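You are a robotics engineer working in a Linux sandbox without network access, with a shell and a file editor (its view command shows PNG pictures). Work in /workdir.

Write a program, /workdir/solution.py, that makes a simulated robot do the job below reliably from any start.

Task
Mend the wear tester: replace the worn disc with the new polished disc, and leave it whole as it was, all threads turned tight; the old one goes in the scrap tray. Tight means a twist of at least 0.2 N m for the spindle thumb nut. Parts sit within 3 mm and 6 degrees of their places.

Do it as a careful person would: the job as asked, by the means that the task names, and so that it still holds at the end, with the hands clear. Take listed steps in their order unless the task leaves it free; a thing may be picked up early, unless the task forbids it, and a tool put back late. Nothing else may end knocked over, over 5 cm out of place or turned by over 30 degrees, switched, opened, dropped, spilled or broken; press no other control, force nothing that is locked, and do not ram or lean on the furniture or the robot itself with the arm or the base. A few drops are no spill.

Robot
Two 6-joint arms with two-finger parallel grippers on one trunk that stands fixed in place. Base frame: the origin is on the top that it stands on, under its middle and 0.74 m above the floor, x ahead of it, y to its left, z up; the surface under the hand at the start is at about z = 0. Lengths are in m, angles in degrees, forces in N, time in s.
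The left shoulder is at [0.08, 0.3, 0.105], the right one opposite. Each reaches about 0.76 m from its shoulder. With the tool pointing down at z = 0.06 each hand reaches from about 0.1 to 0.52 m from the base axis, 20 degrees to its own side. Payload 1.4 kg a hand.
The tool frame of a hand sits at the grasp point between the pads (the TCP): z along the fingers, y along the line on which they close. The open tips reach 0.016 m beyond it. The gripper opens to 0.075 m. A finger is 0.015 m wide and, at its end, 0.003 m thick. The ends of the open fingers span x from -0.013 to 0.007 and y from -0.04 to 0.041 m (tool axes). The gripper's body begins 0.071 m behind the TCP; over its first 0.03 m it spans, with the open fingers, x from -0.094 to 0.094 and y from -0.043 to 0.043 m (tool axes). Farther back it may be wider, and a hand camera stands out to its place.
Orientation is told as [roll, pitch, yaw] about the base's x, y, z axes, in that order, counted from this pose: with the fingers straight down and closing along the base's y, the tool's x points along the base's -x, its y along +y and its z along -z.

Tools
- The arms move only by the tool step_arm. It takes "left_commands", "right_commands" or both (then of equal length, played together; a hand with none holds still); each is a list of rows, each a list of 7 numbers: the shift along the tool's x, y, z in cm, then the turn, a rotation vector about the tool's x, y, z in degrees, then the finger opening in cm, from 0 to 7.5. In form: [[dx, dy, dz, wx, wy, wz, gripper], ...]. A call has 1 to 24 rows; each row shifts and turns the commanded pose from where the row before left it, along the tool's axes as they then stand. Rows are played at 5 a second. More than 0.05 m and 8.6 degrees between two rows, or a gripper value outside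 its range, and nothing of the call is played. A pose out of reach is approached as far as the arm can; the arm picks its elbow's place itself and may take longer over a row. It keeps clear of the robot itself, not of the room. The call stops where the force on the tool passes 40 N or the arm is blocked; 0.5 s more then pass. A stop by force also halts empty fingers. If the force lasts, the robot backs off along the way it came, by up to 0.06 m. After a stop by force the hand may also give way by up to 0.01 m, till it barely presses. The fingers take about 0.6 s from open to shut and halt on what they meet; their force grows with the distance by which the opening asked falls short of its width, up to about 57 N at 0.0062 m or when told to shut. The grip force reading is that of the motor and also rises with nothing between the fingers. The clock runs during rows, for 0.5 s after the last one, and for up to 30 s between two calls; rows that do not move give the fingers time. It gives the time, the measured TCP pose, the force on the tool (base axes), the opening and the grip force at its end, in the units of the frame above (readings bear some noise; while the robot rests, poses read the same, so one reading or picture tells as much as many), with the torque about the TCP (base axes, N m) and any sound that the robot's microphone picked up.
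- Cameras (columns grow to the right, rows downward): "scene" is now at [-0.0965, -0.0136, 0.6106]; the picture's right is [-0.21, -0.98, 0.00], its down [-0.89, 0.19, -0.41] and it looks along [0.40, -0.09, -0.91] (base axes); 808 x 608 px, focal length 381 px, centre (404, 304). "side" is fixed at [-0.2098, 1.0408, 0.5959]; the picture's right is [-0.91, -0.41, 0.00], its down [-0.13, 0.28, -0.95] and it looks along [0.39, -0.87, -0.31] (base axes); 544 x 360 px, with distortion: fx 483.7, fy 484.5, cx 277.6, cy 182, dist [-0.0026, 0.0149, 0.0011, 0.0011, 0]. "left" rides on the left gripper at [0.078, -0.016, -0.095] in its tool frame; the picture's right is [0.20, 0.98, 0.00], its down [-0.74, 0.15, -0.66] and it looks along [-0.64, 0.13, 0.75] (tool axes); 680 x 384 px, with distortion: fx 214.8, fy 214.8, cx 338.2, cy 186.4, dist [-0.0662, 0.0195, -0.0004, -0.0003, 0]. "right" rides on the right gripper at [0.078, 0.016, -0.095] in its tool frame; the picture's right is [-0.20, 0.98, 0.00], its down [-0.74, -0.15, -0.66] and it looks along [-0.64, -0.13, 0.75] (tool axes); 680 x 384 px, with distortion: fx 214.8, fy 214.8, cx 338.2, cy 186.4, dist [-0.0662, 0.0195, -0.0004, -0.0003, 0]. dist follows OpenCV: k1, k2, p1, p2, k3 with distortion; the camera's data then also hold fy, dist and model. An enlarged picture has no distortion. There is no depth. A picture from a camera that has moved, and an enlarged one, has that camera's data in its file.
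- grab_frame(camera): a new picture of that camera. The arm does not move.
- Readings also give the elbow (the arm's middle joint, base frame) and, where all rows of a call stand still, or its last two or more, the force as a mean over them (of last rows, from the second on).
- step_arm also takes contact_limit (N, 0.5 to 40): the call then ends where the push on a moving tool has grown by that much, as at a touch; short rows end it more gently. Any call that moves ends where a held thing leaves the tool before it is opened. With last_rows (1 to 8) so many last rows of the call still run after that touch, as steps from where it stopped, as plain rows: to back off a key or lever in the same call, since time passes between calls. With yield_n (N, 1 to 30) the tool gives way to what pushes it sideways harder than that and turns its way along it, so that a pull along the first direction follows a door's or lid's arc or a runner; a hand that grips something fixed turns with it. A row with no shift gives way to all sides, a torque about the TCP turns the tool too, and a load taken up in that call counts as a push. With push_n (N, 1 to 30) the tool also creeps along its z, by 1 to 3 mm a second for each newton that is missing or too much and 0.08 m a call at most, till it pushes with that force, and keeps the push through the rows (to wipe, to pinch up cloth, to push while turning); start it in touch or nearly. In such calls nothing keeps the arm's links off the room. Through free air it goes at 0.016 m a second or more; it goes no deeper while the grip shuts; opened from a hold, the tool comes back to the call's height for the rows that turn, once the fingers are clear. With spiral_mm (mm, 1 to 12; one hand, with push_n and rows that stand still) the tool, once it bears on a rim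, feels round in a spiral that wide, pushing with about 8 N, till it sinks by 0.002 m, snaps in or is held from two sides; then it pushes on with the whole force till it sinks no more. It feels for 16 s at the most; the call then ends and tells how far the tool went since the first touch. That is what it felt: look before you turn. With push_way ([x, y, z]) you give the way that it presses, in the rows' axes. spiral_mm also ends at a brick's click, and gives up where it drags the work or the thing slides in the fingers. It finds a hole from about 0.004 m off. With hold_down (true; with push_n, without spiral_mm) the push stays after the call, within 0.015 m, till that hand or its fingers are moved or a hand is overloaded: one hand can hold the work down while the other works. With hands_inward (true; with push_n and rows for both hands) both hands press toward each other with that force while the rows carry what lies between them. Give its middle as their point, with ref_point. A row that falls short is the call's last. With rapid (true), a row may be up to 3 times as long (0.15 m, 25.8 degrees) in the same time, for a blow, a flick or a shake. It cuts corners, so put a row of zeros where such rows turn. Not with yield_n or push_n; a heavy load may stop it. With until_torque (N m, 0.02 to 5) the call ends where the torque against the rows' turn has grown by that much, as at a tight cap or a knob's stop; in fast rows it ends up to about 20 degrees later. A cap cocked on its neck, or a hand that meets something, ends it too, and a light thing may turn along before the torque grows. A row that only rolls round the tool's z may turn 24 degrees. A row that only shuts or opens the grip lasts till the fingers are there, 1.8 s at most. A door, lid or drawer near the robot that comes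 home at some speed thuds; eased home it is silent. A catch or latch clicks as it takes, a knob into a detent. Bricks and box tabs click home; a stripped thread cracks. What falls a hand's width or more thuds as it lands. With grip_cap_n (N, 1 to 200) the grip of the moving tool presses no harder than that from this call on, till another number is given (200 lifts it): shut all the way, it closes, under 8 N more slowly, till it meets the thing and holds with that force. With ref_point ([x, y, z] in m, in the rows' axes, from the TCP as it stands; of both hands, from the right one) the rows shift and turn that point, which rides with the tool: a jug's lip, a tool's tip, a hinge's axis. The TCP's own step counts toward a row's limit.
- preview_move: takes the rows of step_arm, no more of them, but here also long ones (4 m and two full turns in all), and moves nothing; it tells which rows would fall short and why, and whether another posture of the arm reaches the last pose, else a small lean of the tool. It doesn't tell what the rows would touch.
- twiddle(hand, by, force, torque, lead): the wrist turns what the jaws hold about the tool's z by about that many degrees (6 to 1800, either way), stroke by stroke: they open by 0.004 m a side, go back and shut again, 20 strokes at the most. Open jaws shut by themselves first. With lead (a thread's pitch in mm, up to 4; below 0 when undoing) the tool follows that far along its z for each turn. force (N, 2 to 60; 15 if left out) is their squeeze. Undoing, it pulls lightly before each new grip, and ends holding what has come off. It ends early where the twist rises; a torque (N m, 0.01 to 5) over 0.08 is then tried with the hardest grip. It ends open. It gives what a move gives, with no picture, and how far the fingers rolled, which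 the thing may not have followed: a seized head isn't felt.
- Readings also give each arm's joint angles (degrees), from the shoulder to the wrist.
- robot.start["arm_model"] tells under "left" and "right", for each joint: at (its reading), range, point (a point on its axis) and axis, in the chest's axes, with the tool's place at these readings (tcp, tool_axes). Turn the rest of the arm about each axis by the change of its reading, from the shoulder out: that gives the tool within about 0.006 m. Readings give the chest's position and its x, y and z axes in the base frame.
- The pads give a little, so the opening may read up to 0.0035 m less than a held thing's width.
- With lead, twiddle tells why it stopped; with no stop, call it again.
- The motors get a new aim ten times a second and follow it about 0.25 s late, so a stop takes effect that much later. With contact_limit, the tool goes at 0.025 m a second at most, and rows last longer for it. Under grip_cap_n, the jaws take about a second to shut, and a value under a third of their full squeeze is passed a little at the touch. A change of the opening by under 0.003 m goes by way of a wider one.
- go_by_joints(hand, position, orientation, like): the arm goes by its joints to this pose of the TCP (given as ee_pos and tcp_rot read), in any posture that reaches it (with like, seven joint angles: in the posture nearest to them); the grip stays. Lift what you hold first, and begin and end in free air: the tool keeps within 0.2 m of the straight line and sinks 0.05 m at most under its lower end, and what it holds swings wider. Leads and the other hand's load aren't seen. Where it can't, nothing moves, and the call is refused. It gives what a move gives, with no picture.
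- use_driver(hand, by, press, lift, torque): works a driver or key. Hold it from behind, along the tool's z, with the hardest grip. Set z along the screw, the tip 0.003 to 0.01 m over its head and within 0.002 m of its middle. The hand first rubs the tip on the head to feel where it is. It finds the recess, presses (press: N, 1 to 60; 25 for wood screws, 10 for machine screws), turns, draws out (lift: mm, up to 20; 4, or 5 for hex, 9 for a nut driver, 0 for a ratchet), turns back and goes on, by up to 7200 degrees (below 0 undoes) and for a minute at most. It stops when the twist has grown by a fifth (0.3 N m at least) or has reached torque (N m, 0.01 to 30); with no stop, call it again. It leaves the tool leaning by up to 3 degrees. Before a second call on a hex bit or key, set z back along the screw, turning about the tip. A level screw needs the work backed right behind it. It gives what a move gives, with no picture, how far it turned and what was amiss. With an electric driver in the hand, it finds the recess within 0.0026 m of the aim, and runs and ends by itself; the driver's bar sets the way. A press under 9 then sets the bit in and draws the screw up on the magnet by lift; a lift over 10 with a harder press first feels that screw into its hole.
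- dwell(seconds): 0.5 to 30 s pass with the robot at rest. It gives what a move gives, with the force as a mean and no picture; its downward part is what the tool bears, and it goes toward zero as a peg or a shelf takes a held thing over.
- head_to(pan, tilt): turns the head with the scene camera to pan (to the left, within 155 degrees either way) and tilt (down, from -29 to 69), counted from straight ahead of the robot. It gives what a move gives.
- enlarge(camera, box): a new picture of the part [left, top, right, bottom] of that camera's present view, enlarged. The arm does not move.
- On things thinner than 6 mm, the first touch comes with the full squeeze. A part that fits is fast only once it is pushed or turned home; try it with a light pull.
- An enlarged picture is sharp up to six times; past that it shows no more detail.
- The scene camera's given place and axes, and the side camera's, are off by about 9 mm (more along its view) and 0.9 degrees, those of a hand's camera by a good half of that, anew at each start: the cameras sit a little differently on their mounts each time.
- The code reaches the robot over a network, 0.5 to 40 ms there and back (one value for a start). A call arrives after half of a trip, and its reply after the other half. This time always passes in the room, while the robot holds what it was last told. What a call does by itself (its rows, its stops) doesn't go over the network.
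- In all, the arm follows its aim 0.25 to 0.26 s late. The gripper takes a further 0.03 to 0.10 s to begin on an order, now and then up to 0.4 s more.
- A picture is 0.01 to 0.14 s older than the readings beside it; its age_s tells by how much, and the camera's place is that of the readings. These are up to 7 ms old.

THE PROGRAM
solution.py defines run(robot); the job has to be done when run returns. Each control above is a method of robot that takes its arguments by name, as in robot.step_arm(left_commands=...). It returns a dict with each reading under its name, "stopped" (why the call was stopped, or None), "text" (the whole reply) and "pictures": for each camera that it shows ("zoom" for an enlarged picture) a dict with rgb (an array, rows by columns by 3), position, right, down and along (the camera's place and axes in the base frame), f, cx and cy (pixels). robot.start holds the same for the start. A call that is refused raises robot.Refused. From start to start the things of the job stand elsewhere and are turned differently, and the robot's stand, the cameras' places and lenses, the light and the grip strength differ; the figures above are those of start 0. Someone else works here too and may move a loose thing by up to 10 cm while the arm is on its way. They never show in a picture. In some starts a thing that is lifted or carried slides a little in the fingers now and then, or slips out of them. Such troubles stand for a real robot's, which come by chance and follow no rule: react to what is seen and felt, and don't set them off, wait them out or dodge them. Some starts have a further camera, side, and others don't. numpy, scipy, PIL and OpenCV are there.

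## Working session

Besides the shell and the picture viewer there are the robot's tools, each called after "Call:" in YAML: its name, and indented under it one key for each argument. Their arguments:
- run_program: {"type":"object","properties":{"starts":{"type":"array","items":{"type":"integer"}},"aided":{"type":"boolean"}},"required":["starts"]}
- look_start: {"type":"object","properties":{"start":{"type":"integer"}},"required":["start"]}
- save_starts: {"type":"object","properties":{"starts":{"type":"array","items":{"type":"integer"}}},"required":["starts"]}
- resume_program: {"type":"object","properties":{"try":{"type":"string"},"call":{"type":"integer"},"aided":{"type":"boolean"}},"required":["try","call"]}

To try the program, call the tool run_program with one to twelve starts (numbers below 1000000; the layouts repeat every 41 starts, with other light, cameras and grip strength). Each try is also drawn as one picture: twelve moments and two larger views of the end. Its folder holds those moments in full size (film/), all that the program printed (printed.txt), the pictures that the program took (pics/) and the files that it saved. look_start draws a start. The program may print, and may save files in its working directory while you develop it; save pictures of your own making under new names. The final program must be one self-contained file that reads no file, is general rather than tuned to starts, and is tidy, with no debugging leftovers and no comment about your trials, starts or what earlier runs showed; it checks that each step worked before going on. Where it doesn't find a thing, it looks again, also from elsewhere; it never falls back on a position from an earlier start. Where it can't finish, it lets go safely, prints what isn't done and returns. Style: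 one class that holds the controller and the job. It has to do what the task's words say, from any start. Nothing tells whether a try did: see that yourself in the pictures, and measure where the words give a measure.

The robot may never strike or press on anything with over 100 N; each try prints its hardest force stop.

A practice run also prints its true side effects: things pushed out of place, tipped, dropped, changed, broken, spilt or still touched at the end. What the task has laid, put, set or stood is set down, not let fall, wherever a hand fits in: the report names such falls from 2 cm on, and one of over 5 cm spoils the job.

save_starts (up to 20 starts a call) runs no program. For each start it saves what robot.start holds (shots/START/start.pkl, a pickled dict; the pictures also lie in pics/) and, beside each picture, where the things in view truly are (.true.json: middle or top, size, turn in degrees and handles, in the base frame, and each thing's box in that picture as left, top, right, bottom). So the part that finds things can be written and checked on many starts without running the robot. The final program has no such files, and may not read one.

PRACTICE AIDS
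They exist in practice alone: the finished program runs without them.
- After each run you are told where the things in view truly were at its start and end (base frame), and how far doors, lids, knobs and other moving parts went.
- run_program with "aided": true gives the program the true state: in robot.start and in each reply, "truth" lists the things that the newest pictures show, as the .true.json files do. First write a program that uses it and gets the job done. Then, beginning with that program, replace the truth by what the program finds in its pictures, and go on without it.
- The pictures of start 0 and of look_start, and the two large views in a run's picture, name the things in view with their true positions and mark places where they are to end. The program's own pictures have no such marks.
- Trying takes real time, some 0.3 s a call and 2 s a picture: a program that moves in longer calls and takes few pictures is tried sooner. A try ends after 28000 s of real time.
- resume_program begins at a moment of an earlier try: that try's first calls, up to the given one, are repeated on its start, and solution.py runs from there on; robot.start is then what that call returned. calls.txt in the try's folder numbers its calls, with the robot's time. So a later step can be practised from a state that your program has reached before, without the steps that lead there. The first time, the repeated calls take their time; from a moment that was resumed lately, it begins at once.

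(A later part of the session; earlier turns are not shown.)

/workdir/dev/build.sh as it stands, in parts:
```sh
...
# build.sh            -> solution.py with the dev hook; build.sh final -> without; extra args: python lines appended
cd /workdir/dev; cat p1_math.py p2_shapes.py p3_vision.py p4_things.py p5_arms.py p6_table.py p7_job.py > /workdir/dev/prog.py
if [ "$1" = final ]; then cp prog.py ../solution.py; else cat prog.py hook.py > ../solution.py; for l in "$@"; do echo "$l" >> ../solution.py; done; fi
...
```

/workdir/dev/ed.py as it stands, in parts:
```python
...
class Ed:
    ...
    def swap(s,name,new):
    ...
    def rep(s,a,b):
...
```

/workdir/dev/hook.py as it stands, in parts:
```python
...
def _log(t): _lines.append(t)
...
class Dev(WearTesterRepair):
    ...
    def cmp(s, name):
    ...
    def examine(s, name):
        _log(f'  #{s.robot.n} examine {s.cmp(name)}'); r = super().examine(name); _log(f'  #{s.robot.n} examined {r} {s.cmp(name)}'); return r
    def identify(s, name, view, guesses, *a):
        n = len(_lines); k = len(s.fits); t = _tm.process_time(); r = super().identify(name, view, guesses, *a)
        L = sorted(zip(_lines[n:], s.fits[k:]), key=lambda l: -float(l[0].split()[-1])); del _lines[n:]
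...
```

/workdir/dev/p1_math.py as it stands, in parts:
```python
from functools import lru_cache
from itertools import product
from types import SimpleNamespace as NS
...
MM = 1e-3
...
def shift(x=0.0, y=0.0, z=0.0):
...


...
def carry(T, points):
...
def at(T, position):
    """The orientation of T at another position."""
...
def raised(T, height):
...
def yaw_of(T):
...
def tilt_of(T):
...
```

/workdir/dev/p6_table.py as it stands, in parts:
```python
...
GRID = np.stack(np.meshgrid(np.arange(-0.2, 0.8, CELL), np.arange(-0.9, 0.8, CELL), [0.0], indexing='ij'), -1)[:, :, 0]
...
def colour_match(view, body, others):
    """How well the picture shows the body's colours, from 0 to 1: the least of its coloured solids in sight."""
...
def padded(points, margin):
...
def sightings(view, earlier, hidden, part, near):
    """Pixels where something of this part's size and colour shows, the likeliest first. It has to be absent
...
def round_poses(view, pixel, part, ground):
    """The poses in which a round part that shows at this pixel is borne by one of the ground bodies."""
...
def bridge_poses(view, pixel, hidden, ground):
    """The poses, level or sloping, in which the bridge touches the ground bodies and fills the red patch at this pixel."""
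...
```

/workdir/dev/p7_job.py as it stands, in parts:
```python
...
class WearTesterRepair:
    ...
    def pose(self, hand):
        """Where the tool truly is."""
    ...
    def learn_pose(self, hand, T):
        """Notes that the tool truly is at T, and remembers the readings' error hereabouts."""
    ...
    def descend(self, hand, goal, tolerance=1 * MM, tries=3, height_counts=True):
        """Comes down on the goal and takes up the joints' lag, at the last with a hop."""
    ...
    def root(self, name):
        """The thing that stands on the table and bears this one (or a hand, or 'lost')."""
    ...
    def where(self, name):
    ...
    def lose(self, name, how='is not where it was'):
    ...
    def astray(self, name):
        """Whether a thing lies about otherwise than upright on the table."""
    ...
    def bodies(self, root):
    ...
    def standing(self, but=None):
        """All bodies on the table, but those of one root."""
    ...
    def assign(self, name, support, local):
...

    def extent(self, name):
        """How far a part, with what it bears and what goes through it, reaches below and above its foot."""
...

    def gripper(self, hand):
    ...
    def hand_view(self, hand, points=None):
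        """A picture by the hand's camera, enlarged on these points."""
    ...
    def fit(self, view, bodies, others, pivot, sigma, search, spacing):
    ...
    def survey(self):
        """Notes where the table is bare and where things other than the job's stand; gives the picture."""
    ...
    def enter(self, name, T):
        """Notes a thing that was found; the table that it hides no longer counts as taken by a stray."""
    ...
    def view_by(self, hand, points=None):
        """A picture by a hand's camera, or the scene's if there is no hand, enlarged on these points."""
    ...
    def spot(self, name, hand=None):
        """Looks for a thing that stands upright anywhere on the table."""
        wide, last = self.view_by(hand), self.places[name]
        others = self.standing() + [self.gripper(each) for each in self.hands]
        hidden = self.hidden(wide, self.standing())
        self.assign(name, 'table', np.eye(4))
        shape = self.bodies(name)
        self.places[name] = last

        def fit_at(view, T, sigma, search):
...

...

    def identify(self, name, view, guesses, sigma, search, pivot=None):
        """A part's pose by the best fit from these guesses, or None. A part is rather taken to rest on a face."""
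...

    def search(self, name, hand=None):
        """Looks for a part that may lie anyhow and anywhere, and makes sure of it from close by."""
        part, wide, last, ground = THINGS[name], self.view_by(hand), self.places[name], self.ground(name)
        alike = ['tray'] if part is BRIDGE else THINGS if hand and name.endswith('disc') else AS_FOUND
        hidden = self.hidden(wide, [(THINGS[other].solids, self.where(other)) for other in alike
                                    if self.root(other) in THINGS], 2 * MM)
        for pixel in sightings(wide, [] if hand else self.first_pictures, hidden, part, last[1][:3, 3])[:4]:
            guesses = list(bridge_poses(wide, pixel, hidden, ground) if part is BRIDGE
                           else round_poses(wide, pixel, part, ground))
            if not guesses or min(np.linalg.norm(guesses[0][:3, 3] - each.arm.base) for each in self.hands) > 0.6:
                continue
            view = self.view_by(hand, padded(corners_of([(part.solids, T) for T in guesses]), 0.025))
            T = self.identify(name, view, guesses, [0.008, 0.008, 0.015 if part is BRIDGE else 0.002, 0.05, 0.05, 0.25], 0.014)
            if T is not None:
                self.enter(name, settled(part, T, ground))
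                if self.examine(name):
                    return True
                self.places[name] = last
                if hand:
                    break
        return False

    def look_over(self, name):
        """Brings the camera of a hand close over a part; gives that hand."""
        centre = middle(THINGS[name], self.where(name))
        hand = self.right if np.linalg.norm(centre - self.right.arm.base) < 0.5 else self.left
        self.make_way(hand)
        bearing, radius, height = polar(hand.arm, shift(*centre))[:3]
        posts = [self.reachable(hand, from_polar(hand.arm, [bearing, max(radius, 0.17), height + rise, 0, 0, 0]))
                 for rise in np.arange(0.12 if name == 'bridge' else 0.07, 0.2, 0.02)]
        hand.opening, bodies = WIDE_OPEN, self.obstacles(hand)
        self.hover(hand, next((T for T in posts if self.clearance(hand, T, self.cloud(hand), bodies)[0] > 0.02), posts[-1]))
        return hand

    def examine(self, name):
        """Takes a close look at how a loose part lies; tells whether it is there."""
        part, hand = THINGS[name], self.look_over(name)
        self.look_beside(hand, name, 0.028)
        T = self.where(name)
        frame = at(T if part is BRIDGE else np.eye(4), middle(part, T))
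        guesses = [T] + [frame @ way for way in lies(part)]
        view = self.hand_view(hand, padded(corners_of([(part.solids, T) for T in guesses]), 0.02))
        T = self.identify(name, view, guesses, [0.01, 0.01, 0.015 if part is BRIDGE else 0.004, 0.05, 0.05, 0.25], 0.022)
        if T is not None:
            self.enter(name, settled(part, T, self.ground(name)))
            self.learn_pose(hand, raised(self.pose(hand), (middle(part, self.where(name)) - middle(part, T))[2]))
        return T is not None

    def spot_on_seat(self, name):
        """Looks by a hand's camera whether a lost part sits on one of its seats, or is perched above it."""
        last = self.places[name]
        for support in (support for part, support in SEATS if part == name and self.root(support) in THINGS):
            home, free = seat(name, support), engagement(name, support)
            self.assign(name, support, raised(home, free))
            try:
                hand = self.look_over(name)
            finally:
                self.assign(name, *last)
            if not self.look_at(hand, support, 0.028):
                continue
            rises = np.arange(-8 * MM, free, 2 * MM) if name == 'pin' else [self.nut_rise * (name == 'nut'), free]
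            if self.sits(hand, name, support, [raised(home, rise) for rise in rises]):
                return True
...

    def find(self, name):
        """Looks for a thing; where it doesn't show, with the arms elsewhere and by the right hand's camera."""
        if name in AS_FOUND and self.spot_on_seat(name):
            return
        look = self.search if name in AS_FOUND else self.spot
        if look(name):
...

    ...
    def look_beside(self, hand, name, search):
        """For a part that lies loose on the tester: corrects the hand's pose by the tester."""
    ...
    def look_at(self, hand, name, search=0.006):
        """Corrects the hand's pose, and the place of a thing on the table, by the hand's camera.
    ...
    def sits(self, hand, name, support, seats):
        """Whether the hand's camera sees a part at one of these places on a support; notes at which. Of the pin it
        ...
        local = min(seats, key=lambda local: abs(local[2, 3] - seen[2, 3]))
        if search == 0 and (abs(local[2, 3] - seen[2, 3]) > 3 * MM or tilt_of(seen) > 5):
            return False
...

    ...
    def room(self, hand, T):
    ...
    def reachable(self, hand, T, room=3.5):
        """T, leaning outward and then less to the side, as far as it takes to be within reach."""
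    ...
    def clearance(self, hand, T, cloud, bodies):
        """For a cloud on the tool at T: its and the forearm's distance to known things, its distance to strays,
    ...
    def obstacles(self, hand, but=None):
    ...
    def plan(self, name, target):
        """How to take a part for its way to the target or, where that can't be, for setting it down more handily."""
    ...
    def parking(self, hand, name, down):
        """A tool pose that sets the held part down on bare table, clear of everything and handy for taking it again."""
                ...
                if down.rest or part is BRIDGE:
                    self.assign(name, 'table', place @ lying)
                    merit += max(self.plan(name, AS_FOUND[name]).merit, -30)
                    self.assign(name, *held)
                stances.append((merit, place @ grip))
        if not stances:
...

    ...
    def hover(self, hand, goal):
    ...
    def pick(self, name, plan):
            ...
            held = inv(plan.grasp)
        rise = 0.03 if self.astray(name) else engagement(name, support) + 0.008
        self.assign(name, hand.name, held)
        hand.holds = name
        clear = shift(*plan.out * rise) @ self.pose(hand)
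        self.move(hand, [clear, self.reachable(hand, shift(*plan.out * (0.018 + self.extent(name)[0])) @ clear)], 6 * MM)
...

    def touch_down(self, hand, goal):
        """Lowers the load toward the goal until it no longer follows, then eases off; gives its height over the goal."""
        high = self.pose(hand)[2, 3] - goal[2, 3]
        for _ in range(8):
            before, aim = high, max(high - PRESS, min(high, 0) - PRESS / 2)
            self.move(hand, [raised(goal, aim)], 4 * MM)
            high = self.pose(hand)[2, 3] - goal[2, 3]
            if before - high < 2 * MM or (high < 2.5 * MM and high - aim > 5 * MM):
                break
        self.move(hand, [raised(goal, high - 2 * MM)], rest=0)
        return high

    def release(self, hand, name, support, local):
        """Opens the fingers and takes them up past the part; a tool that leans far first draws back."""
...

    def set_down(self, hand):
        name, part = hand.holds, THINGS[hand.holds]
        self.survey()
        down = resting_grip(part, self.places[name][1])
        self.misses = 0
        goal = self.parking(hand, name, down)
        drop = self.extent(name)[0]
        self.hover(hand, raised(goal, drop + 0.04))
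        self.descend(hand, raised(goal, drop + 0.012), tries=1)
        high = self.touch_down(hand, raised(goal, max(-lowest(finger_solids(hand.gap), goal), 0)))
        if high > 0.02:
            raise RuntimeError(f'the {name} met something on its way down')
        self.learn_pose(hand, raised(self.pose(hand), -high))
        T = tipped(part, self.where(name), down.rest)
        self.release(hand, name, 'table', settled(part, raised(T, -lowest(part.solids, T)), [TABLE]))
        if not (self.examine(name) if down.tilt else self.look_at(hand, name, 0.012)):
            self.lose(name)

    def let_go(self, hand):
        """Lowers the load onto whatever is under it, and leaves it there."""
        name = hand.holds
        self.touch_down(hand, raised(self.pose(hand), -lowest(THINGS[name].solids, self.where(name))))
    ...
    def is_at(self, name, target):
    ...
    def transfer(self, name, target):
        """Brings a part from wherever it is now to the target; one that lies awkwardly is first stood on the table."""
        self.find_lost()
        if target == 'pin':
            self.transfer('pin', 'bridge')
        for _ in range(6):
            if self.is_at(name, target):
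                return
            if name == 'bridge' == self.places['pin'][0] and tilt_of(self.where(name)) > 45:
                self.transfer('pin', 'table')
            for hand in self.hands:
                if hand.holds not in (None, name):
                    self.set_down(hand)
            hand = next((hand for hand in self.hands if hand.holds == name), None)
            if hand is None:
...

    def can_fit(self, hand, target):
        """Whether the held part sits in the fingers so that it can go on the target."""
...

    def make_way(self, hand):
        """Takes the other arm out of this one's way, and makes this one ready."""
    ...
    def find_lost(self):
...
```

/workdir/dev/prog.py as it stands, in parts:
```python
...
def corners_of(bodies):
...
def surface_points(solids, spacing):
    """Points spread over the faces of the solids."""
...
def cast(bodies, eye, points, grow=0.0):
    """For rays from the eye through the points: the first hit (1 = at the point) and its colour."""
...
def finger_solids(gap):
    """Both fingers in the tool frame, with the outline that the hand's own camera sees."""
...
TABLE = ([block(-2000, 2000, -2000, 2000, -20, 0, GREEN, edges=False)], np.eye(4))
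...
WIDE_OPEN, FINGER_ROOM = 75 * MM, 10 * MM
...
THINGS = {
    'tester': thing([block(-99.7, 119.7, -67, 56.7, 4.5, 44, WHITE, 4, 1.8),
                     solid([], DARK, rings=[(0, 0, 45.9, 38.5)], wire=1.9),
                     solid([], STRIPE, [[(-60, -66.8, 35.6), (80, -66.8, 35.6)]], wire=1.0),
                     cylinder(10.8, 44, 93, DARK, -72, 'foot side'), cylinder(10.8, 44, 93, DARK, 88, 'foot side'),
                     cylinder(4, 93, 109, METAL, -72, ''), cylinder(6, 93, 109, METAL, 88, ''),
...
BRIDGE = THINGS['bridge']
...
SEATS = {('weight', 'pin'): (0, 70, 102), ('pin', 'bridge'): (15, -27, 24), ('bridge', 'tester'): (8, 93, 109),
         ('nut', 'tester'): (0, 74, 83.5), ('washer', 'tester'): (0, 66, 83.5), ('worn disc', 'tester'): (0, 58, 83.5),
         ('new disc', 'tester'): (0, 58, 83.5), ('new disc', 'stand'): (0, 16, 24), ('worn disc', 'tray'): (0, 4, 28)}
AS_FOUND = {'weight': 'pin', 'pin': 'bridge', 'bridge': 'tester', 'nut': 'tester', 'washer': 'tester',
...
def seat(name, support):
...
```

View /workdir/dev/m.png

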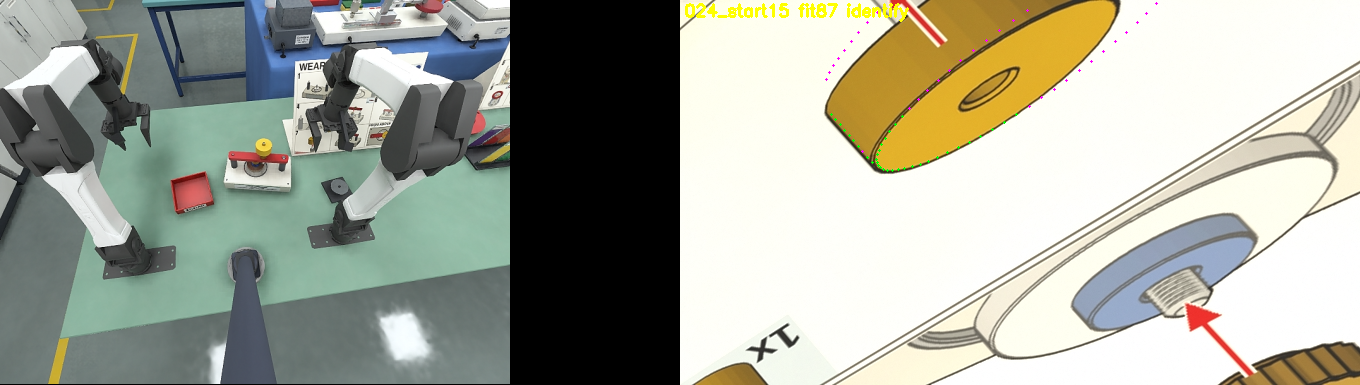

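```bash
cd /workdir/dev; cat > e_6.py <<'E'
from ed import Ed
e=Ed('p7_job.py')
e.swap('identify','''
    def identify(self, name, view, guesses, sigma, search, pivot=None, least=0.45):
        """A part's pose by the best fit from these guesses that finds the least share of its edges, or None.
        A part is rather taken to rest on a face."""
        part, others, best = THINGS[name], self.obstacles(None, name) + [TABLE], (0.0, None)
        for T in guesses:
            slack = 3 if pivot is None and (part is BRIDGE or nearest_rest(part, T) is None) else 1
            found = self.fit(view, [(part.solids, T)], others, shift(*middle(part, T)) if pivot is None else pivot,
                             np.multiply(sigma, (1, 1, 1, slack, slack, 1)), search, part.spacing)
            T = found.motion @ T
            if found.share > least and found.count > 20:
                match = colour_match(view, (part.solids, T), others)
                score = found.evidence * (0.2 + match) * (0.8 if nearest_rest(part, T) is None else 1.0)
                if score > best[0] and (name != 'pin' or pivot is not None or match > 0.3):
                    best = score, T
        return best[1]

    def may_lie_at(self, T):
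        """Whether a place is within reach and not within a large stray, which may bear pictures of the parts."""
        near = np.linalg.norm(GRID[..., :2] - T[:2, 3], axis=-1) < 0.05
        reach = min(np.linalg.norm(T[:3, 3] - hand.arm.base) for hand in self.hands)
        return reach < 0.6 and self.stray[near].min(initial=0) > -0.05
''')
e.swap('search','''
    def search(self, name, hand=None):
        """Looks for a part that may lie anyhow and anywhere, and makes sure of it from close by."""
        part, wide, last, ground = THINGS[name], self.view_by(hand), self.places[name], self.ground(name)
        alike = ['tray'] if part is BRIDGE else THINGS if hand and name.endswith('disc') else AS_FOUND
        hidden = self.hidden(wide, [(THINGS[other].solids, self.where(other)) for other in alike
                                    if self.root(other) in THINGS], 2 * MM)
        sigma = [0.008, 0.008, 0.015 if part is BRIDGE else 0.002, 0.05, 0.05, 0.25]
        candidates = (list(bridge_poses(wide, pixel, hidden, ground) if part is BRIDGE
                           else round_poses(wide, pixel, part, ground))
                      for pixel in sightings(wide, [] if hand else self.first_pictures, hidden, part, last[1][:3, 3]))
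        for guesses in islice((guesses for guesses in candidates if guesses and self.may_lie_at(guesses[0])), 4):
            view = self.view_by(hand, padded(corners_of([(part.solids, T) for T in guesses]), 0.025))
            T = self.identify(name, view, guesses, sigma, 0.014, least=0.5 if name == 'pin' else 0.6)
            if T is not None:
                with self.supposing(name, 'table', settled(part, T, ground)):
                    T = self.examine(name)
                if T is not None:
                    self.enter(name, T)
                    return True
                if hand:
                    break
        return False
''')
e.swap('look_over','''
    def look_over(self, name):
        """Brings the camera of a hand close over a part, where little hides it; gives that hand."""
        part, T = THINGS[name], self.where(name)
        right, left = (np.linalg.norm(T[:3, 3] - hand.arm.base) for hand in self.hands)
        hand = self.right if right < max(left, 0.5) else self.left
        self.make_way(hand)
        hand.opening = WIDE_OPEN
        bearing, radius, height = polar(hand.arm, shift(*middle(part, T)))[:3] + (0, 0, 0.05 * (part is BRIDGE))
        points, cloud, posts = carry(T, surface_points(part.solids, 8 * MM)), self.cloud(hand), []
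        for roll, rise in product((0, -50, 50, -100, 100), (0.07, 0.09, 0.11, 0.14, 0.18)):
            post = self.reachable(hand, from_polar(hand.arm, [bearing, max(radius, 0.17), height + rise, 0, 0, roll]))
            known, stray, ease = self.clearance(hand, post, cloud, self.obstacles(hand))
            seen = np.mean(cast(self.obstacles(hand, name), (post @ hand.mount)[:3, 3], points)[0] > 1)
            merit = 5 * seen - rise / 0.05 - abs(roll) / 100 + min(known, 0.02) / 0.002 + min(stray, 0.01) / 0.02
            posts.append((merit + ease - 30 * (self.room(hand, post) < 3), post))
        self.hover(hand, max(posts, key=lambda post: post[0])[1])
        return hand
''')
e.swap('examine','''
    def examine(self, name):
        """Takes a close look at a loose part; gives the pose in which it lies, or None if it isn't there."""
        part, hand = THINGS[name], self.look_over(name)
        self.look_beside(hand, name, 0.028)
        T = self.where(name)
        frame = at(T if part is BRIDGE else np.eye(4), middle(part, T))
        guesses = [T] + [frame @ way for way in lies(part)]
        view = self.hand_view(hand, padded(corners_of([(part.solids, T) for T in guesses]), 0.02))
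        seen = self.identify(name, view, guesses, [0.01, 0.01, 0.015 if part is BRIDGE else 0.004, 0.05, 0.05, 0.25],
                             0.022)
        if seen is None:
            return None
        T = settled(part, seen, self.ground(name))
        self.learn_pose(hand, raised(self.pose(hand), (middle(part, T) - middle(part, seen))[2]))
        return T
''')
e.swap('spot_on_seat','''
    def spot_on_seat(self, name):
        """Looks by a hand's camera whether a lost part sits on one of its seats, or is perched above it."""
        for support in (support for part, support in SEATS if part == name and self.root(support) in THINGS):
            home, free = seat(name, support), engagement(name, support)
            with self.supposing(name, support, raised(home, free * (name != 'pin'))):
                hand = self.look_over(name)
            if not self.look_at(hand, support, 0.028):
                continue
            rises = np.arange(-8 * MM, free, 2 * MM) if name == 'pin' else [self.nut_rise * (name == 'nut'), free]
            if self.sits(hand, name, support, [raised(home, rise) for rise in rises]):
                return True
        return False
''')
e.rep('''    def extent(self, name):''','''    @contextmanager
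    def supposing(self, name, support, local):
        """For the time being, takes a part to be there."""
        last = self.places[name]
        self.assign(name, support, local)
        try:
            yield
        finally:
            self.assign(name, *last)

    def extent(self, name):''')
e.rep('''                    self.assign(name, 'table', place @ lying)
                    merit += max(self.plan(name, AS_FOUND[name]).merit, -30)
                    self.assign(name, *held)
''','''                    with self.supposing(name, 'table', place @ lying):
                        merit += max(self.plan(name, AS_FOUND[name]).merit, -30)
''')
e.rep('''        wide, last = self.view_by(hand), self.places[name]
        others = self.standing() + [self.gripper(each) for each in self.hands]
        hidden = self.hidden(wide, self.standing())
        self.assign(name, 'table', np.eye(4))
        shape = self.bodies(name)
        self.places[name] = last
''','''        wide, others = self.view_by(hand), self.obstacles(None)
        hidden = self.hidden(wide, self.standing())
        with self.supposing(name, 'table', np.eye(4)):
            shape = self.bodies(name)
''')
e.rep("> 3 * MM or tilt_of(seen) > 5)","> 5 * MM or tilt_of(seen) > 5)")
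e.swap('set_down','''
    def set_down(self, hand):
        name, part = hand.holds, THINGS[hand.holds]
        self.survey()
        down = resting_grip(part, self.places[name][1])
        self.misses = 0
        goal = self.parking(hand, name, down)
        margin = self.extent(name)[0] + (0.04 if down.tilt else 0.012)
        self.hover(hand, raised(goal, margin + 0.028))
        self.descend(hand, self.reachable(hand, raised(goal, margin)), tries=1)
        high = self.touch_down(hand, raised(goal, max(-lowest(finger_solids(hand.gap), goal), 0)))
        if high < 0.02:
            self.learn_pose(hand, raised(self.pose(hand), -high))
        T = tipped(part, self.where(name), down.rest)
        self.release(hand, name, 'table', settled(part, raised(T, -lowest(part.solids, T)), [TABLE]))
        if down.tilt or high > 0.02 or not self.look_at(hand, name, 0.012):
            T = self.examine(name)
            if T is None:
                self.lose(name)
            self.enter(name, T)
''')
e.rep('''        rise = 0.03 if self.astray(name) else engagement(name, support) + 0.008
''','''        rise = 0.03 if self.astray(name) else engagement(name, support) + 0.008
        if name == 'bridge' == self.places['pin'][0] and tilt_of(self.where(name)) > 45:
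            self.places['pin'], rise = ('lost', self.where('pin')), 0.07  # head down, the pin slides out
''')
e.rep('''        self.find_lost()
        if target == 'pin':
            self.transfer('pin', 'bridge')
        for _ in range(6):
            if self.is_at(name, target):
                return
            if name == 'bridge' == self.places['pin'][0] and tilt_of(self.where(name)) > 45:
                self.transfer('pin', 'table')
            for hand in self.hands:
                if hand.holds not in (None, name):
                    self.set_down(hand)
''','''        for _ in range(8):
            self.find_lost()
            if self.is_at(name, target):
                return
            if target == 'pin':
                self.transfer('pin', 'bridge')
            if name == 'bridge' == self.places['pin'][0] and 45 < tilt_of(self.where(name)) < 105:
                self.transfer('pin', 'table')
            self.free_hands(name)
''') if 0 else None
e.rep('''        self.find_lost()
        if target == 'pin':
            self.transfer('pin', 'bridge')
        for _ in range(6):
            if self.is_at(name, target):
                return
            if name == 'bridge' == self.places['pin'][0] and tilt_of(self.where(name)) > 45:
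                self.transfer('pin', 'table')
            for hand in self.hands:
                if hand.holds not in (None, name):
                    self.set_down(hand)
''','''        for _ in range(8):
            self.find_lost()
            if self.is_at(name, target):
                return
            if target == 'pin':
                self.transfer('pin', 'bridge')
            if name == 'bridge' == self.places['pin'][0] and 45 < tilt_of(self.where(name)) < 105:
                self.transfer('pin', 'table')
            self.free_hands(name)
''')
e.rep('''    def can_fit(self''','''    def free_hands(self, but=None):
        for hand in self.hands:
            if hand.holds not in (None, but):
                self.set_down(hand)

    def can_fit(self''')
e.rep('''        if name in AS_FOUND and self.spot_on_seat(name):
            return
''','''        if name in AS_FOUND:
            self.free_hands()
            if self.spot_on_seat(name):
                return
''')
m=Ed('p1_math.py')
m.rep("from functools import lru_cache\nfrom itertools import product","from contextlib import contextmanager\nfrom functools import lru_cache\nfrom itertools import islice, product")
h=Ed('hook.py')
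h.rep("""r = super().examine(name); _log(f'  #{s.robot.n} examined {r} {s.cmp(name)}'); return r""","""r = super().examine(name); _log(f'  #{s.robot.n} examined ' + ('None' if r is None else f'mid {np.round(middle(THINGS[name], r), 3)} tilt {tilt_of(r):.0f} yaw {yaw_of(r):.0f} | ' + s.cmp(name).split('|')[1])); return r""")
h.rep("def identify(s, name, view, guesses, *a):","def identify(s, name, view, guesses, *a, **kw):")
h.rep("r = super().identify(name, view, guesses, *a)","r = super().identify(name, view, guesses, *a, **kw)")
E
python3 e_6.py && ./build.sh && grep -n "held" p7_job.py | sed -n 1,30p; cat tplan.py | head -40
```

```text
483:        """Corrects how the held part sits in the fingers."""
604:        """A tool pose that sets the held part down on bare table, clear of everything and handy for taking it again."""
605:        part, base, held = THINGS[name], self.right.arm.base, self.places[name]
609:        lying = settled(part, tipped(part, grip @ held[1], down.rest), [TABLE])
689:            held = centred(THINGS[name], inv(self.pose(hand)) @ self.where(name), inv(plan.grasp))
692:            held = inv(plan.grasp)
696:        self.assign(name, hand.name, held)
853:        """Starts the held nut on the thread, which it meets with the tool at T, runs it down and tightens it."""
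932:        """Whether the held part sits in the fingers so that it can go on the target."""
933:        name, held = hand.holds, self.places[hand.holds][1]
934:        if 180 - tilt_of(held) > {'nut': 6, 'pin': MOST_LEAN + 5}.get(name, TABLE_LEAN):
938:        return self.misses % 5 < 4 and self.stance_on(hand, name, target, inv(held))[0] > -5
980:        """Sets down whatever is held and takes the hands clear."""
# offline planning check on the saved starts
import sys,pickle,time
from prog import *
from geo import S,truth
def pv(h,T): return str(np.round(polar(h.arm,T)*(1,1e3,1e3,1,1,1)).astype(int)[[0,1,3,5]]).replace('  ',' ')
def mk(s):
    d=pickle.load(open(f'/workdir/shots/{s}/start.pkl','rb')); T=truth(s)
    j=WearTesterRepair(NS(start=d)); j.picture=lambda c,b=None:d['pictures'][c]
    for n,tn in(('tester','worn disc'),('tray','scrap tray'),('stand','disc stand')): j.places[n]=('table',shift(*T[tn]['centre'][:2])@turn(z=T[tn]['yaw']))
    j.survey(); return j
def one(s):
    t0=time.time(); j=mk(s); out=f'{s}:'
    for n,t in STEPS:
        j.right.read=from_polar(j.right.arm,[-40,.2,.21,-20,0,0])
        p=j.plan(n,t); m,h,grip=p.merit-2,p.hand,p.grasp; G=j.where(n)@grip; out+=f' {n[:3]}{h.name[0] if n=="worn disc" else ""} {m:.1f}'+(pv(h,G) if m<5 else '')
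        if t=='table':
            j.assign(n,h.name,inv(grip)); P=j.parking(h,n,resting_grip(THINGS[n],inv(grip))); j.assign(n,'table',P@inv(grip)); out+='P%d,%d,%d'%tuple(polar(h.arm,P)[[0,1,5]]*(1,1e3,1))
        else: j.assign(n,t,seat(n,t))
    return out+' %.0fs'%(time.time()-t0)
if __name__=='__main__':
  from multiprocessing import Pool
  for l in Pool(4).imap(one,[int(a) for a in sys.argv[1:]] or S): print(l,flush=True)
```

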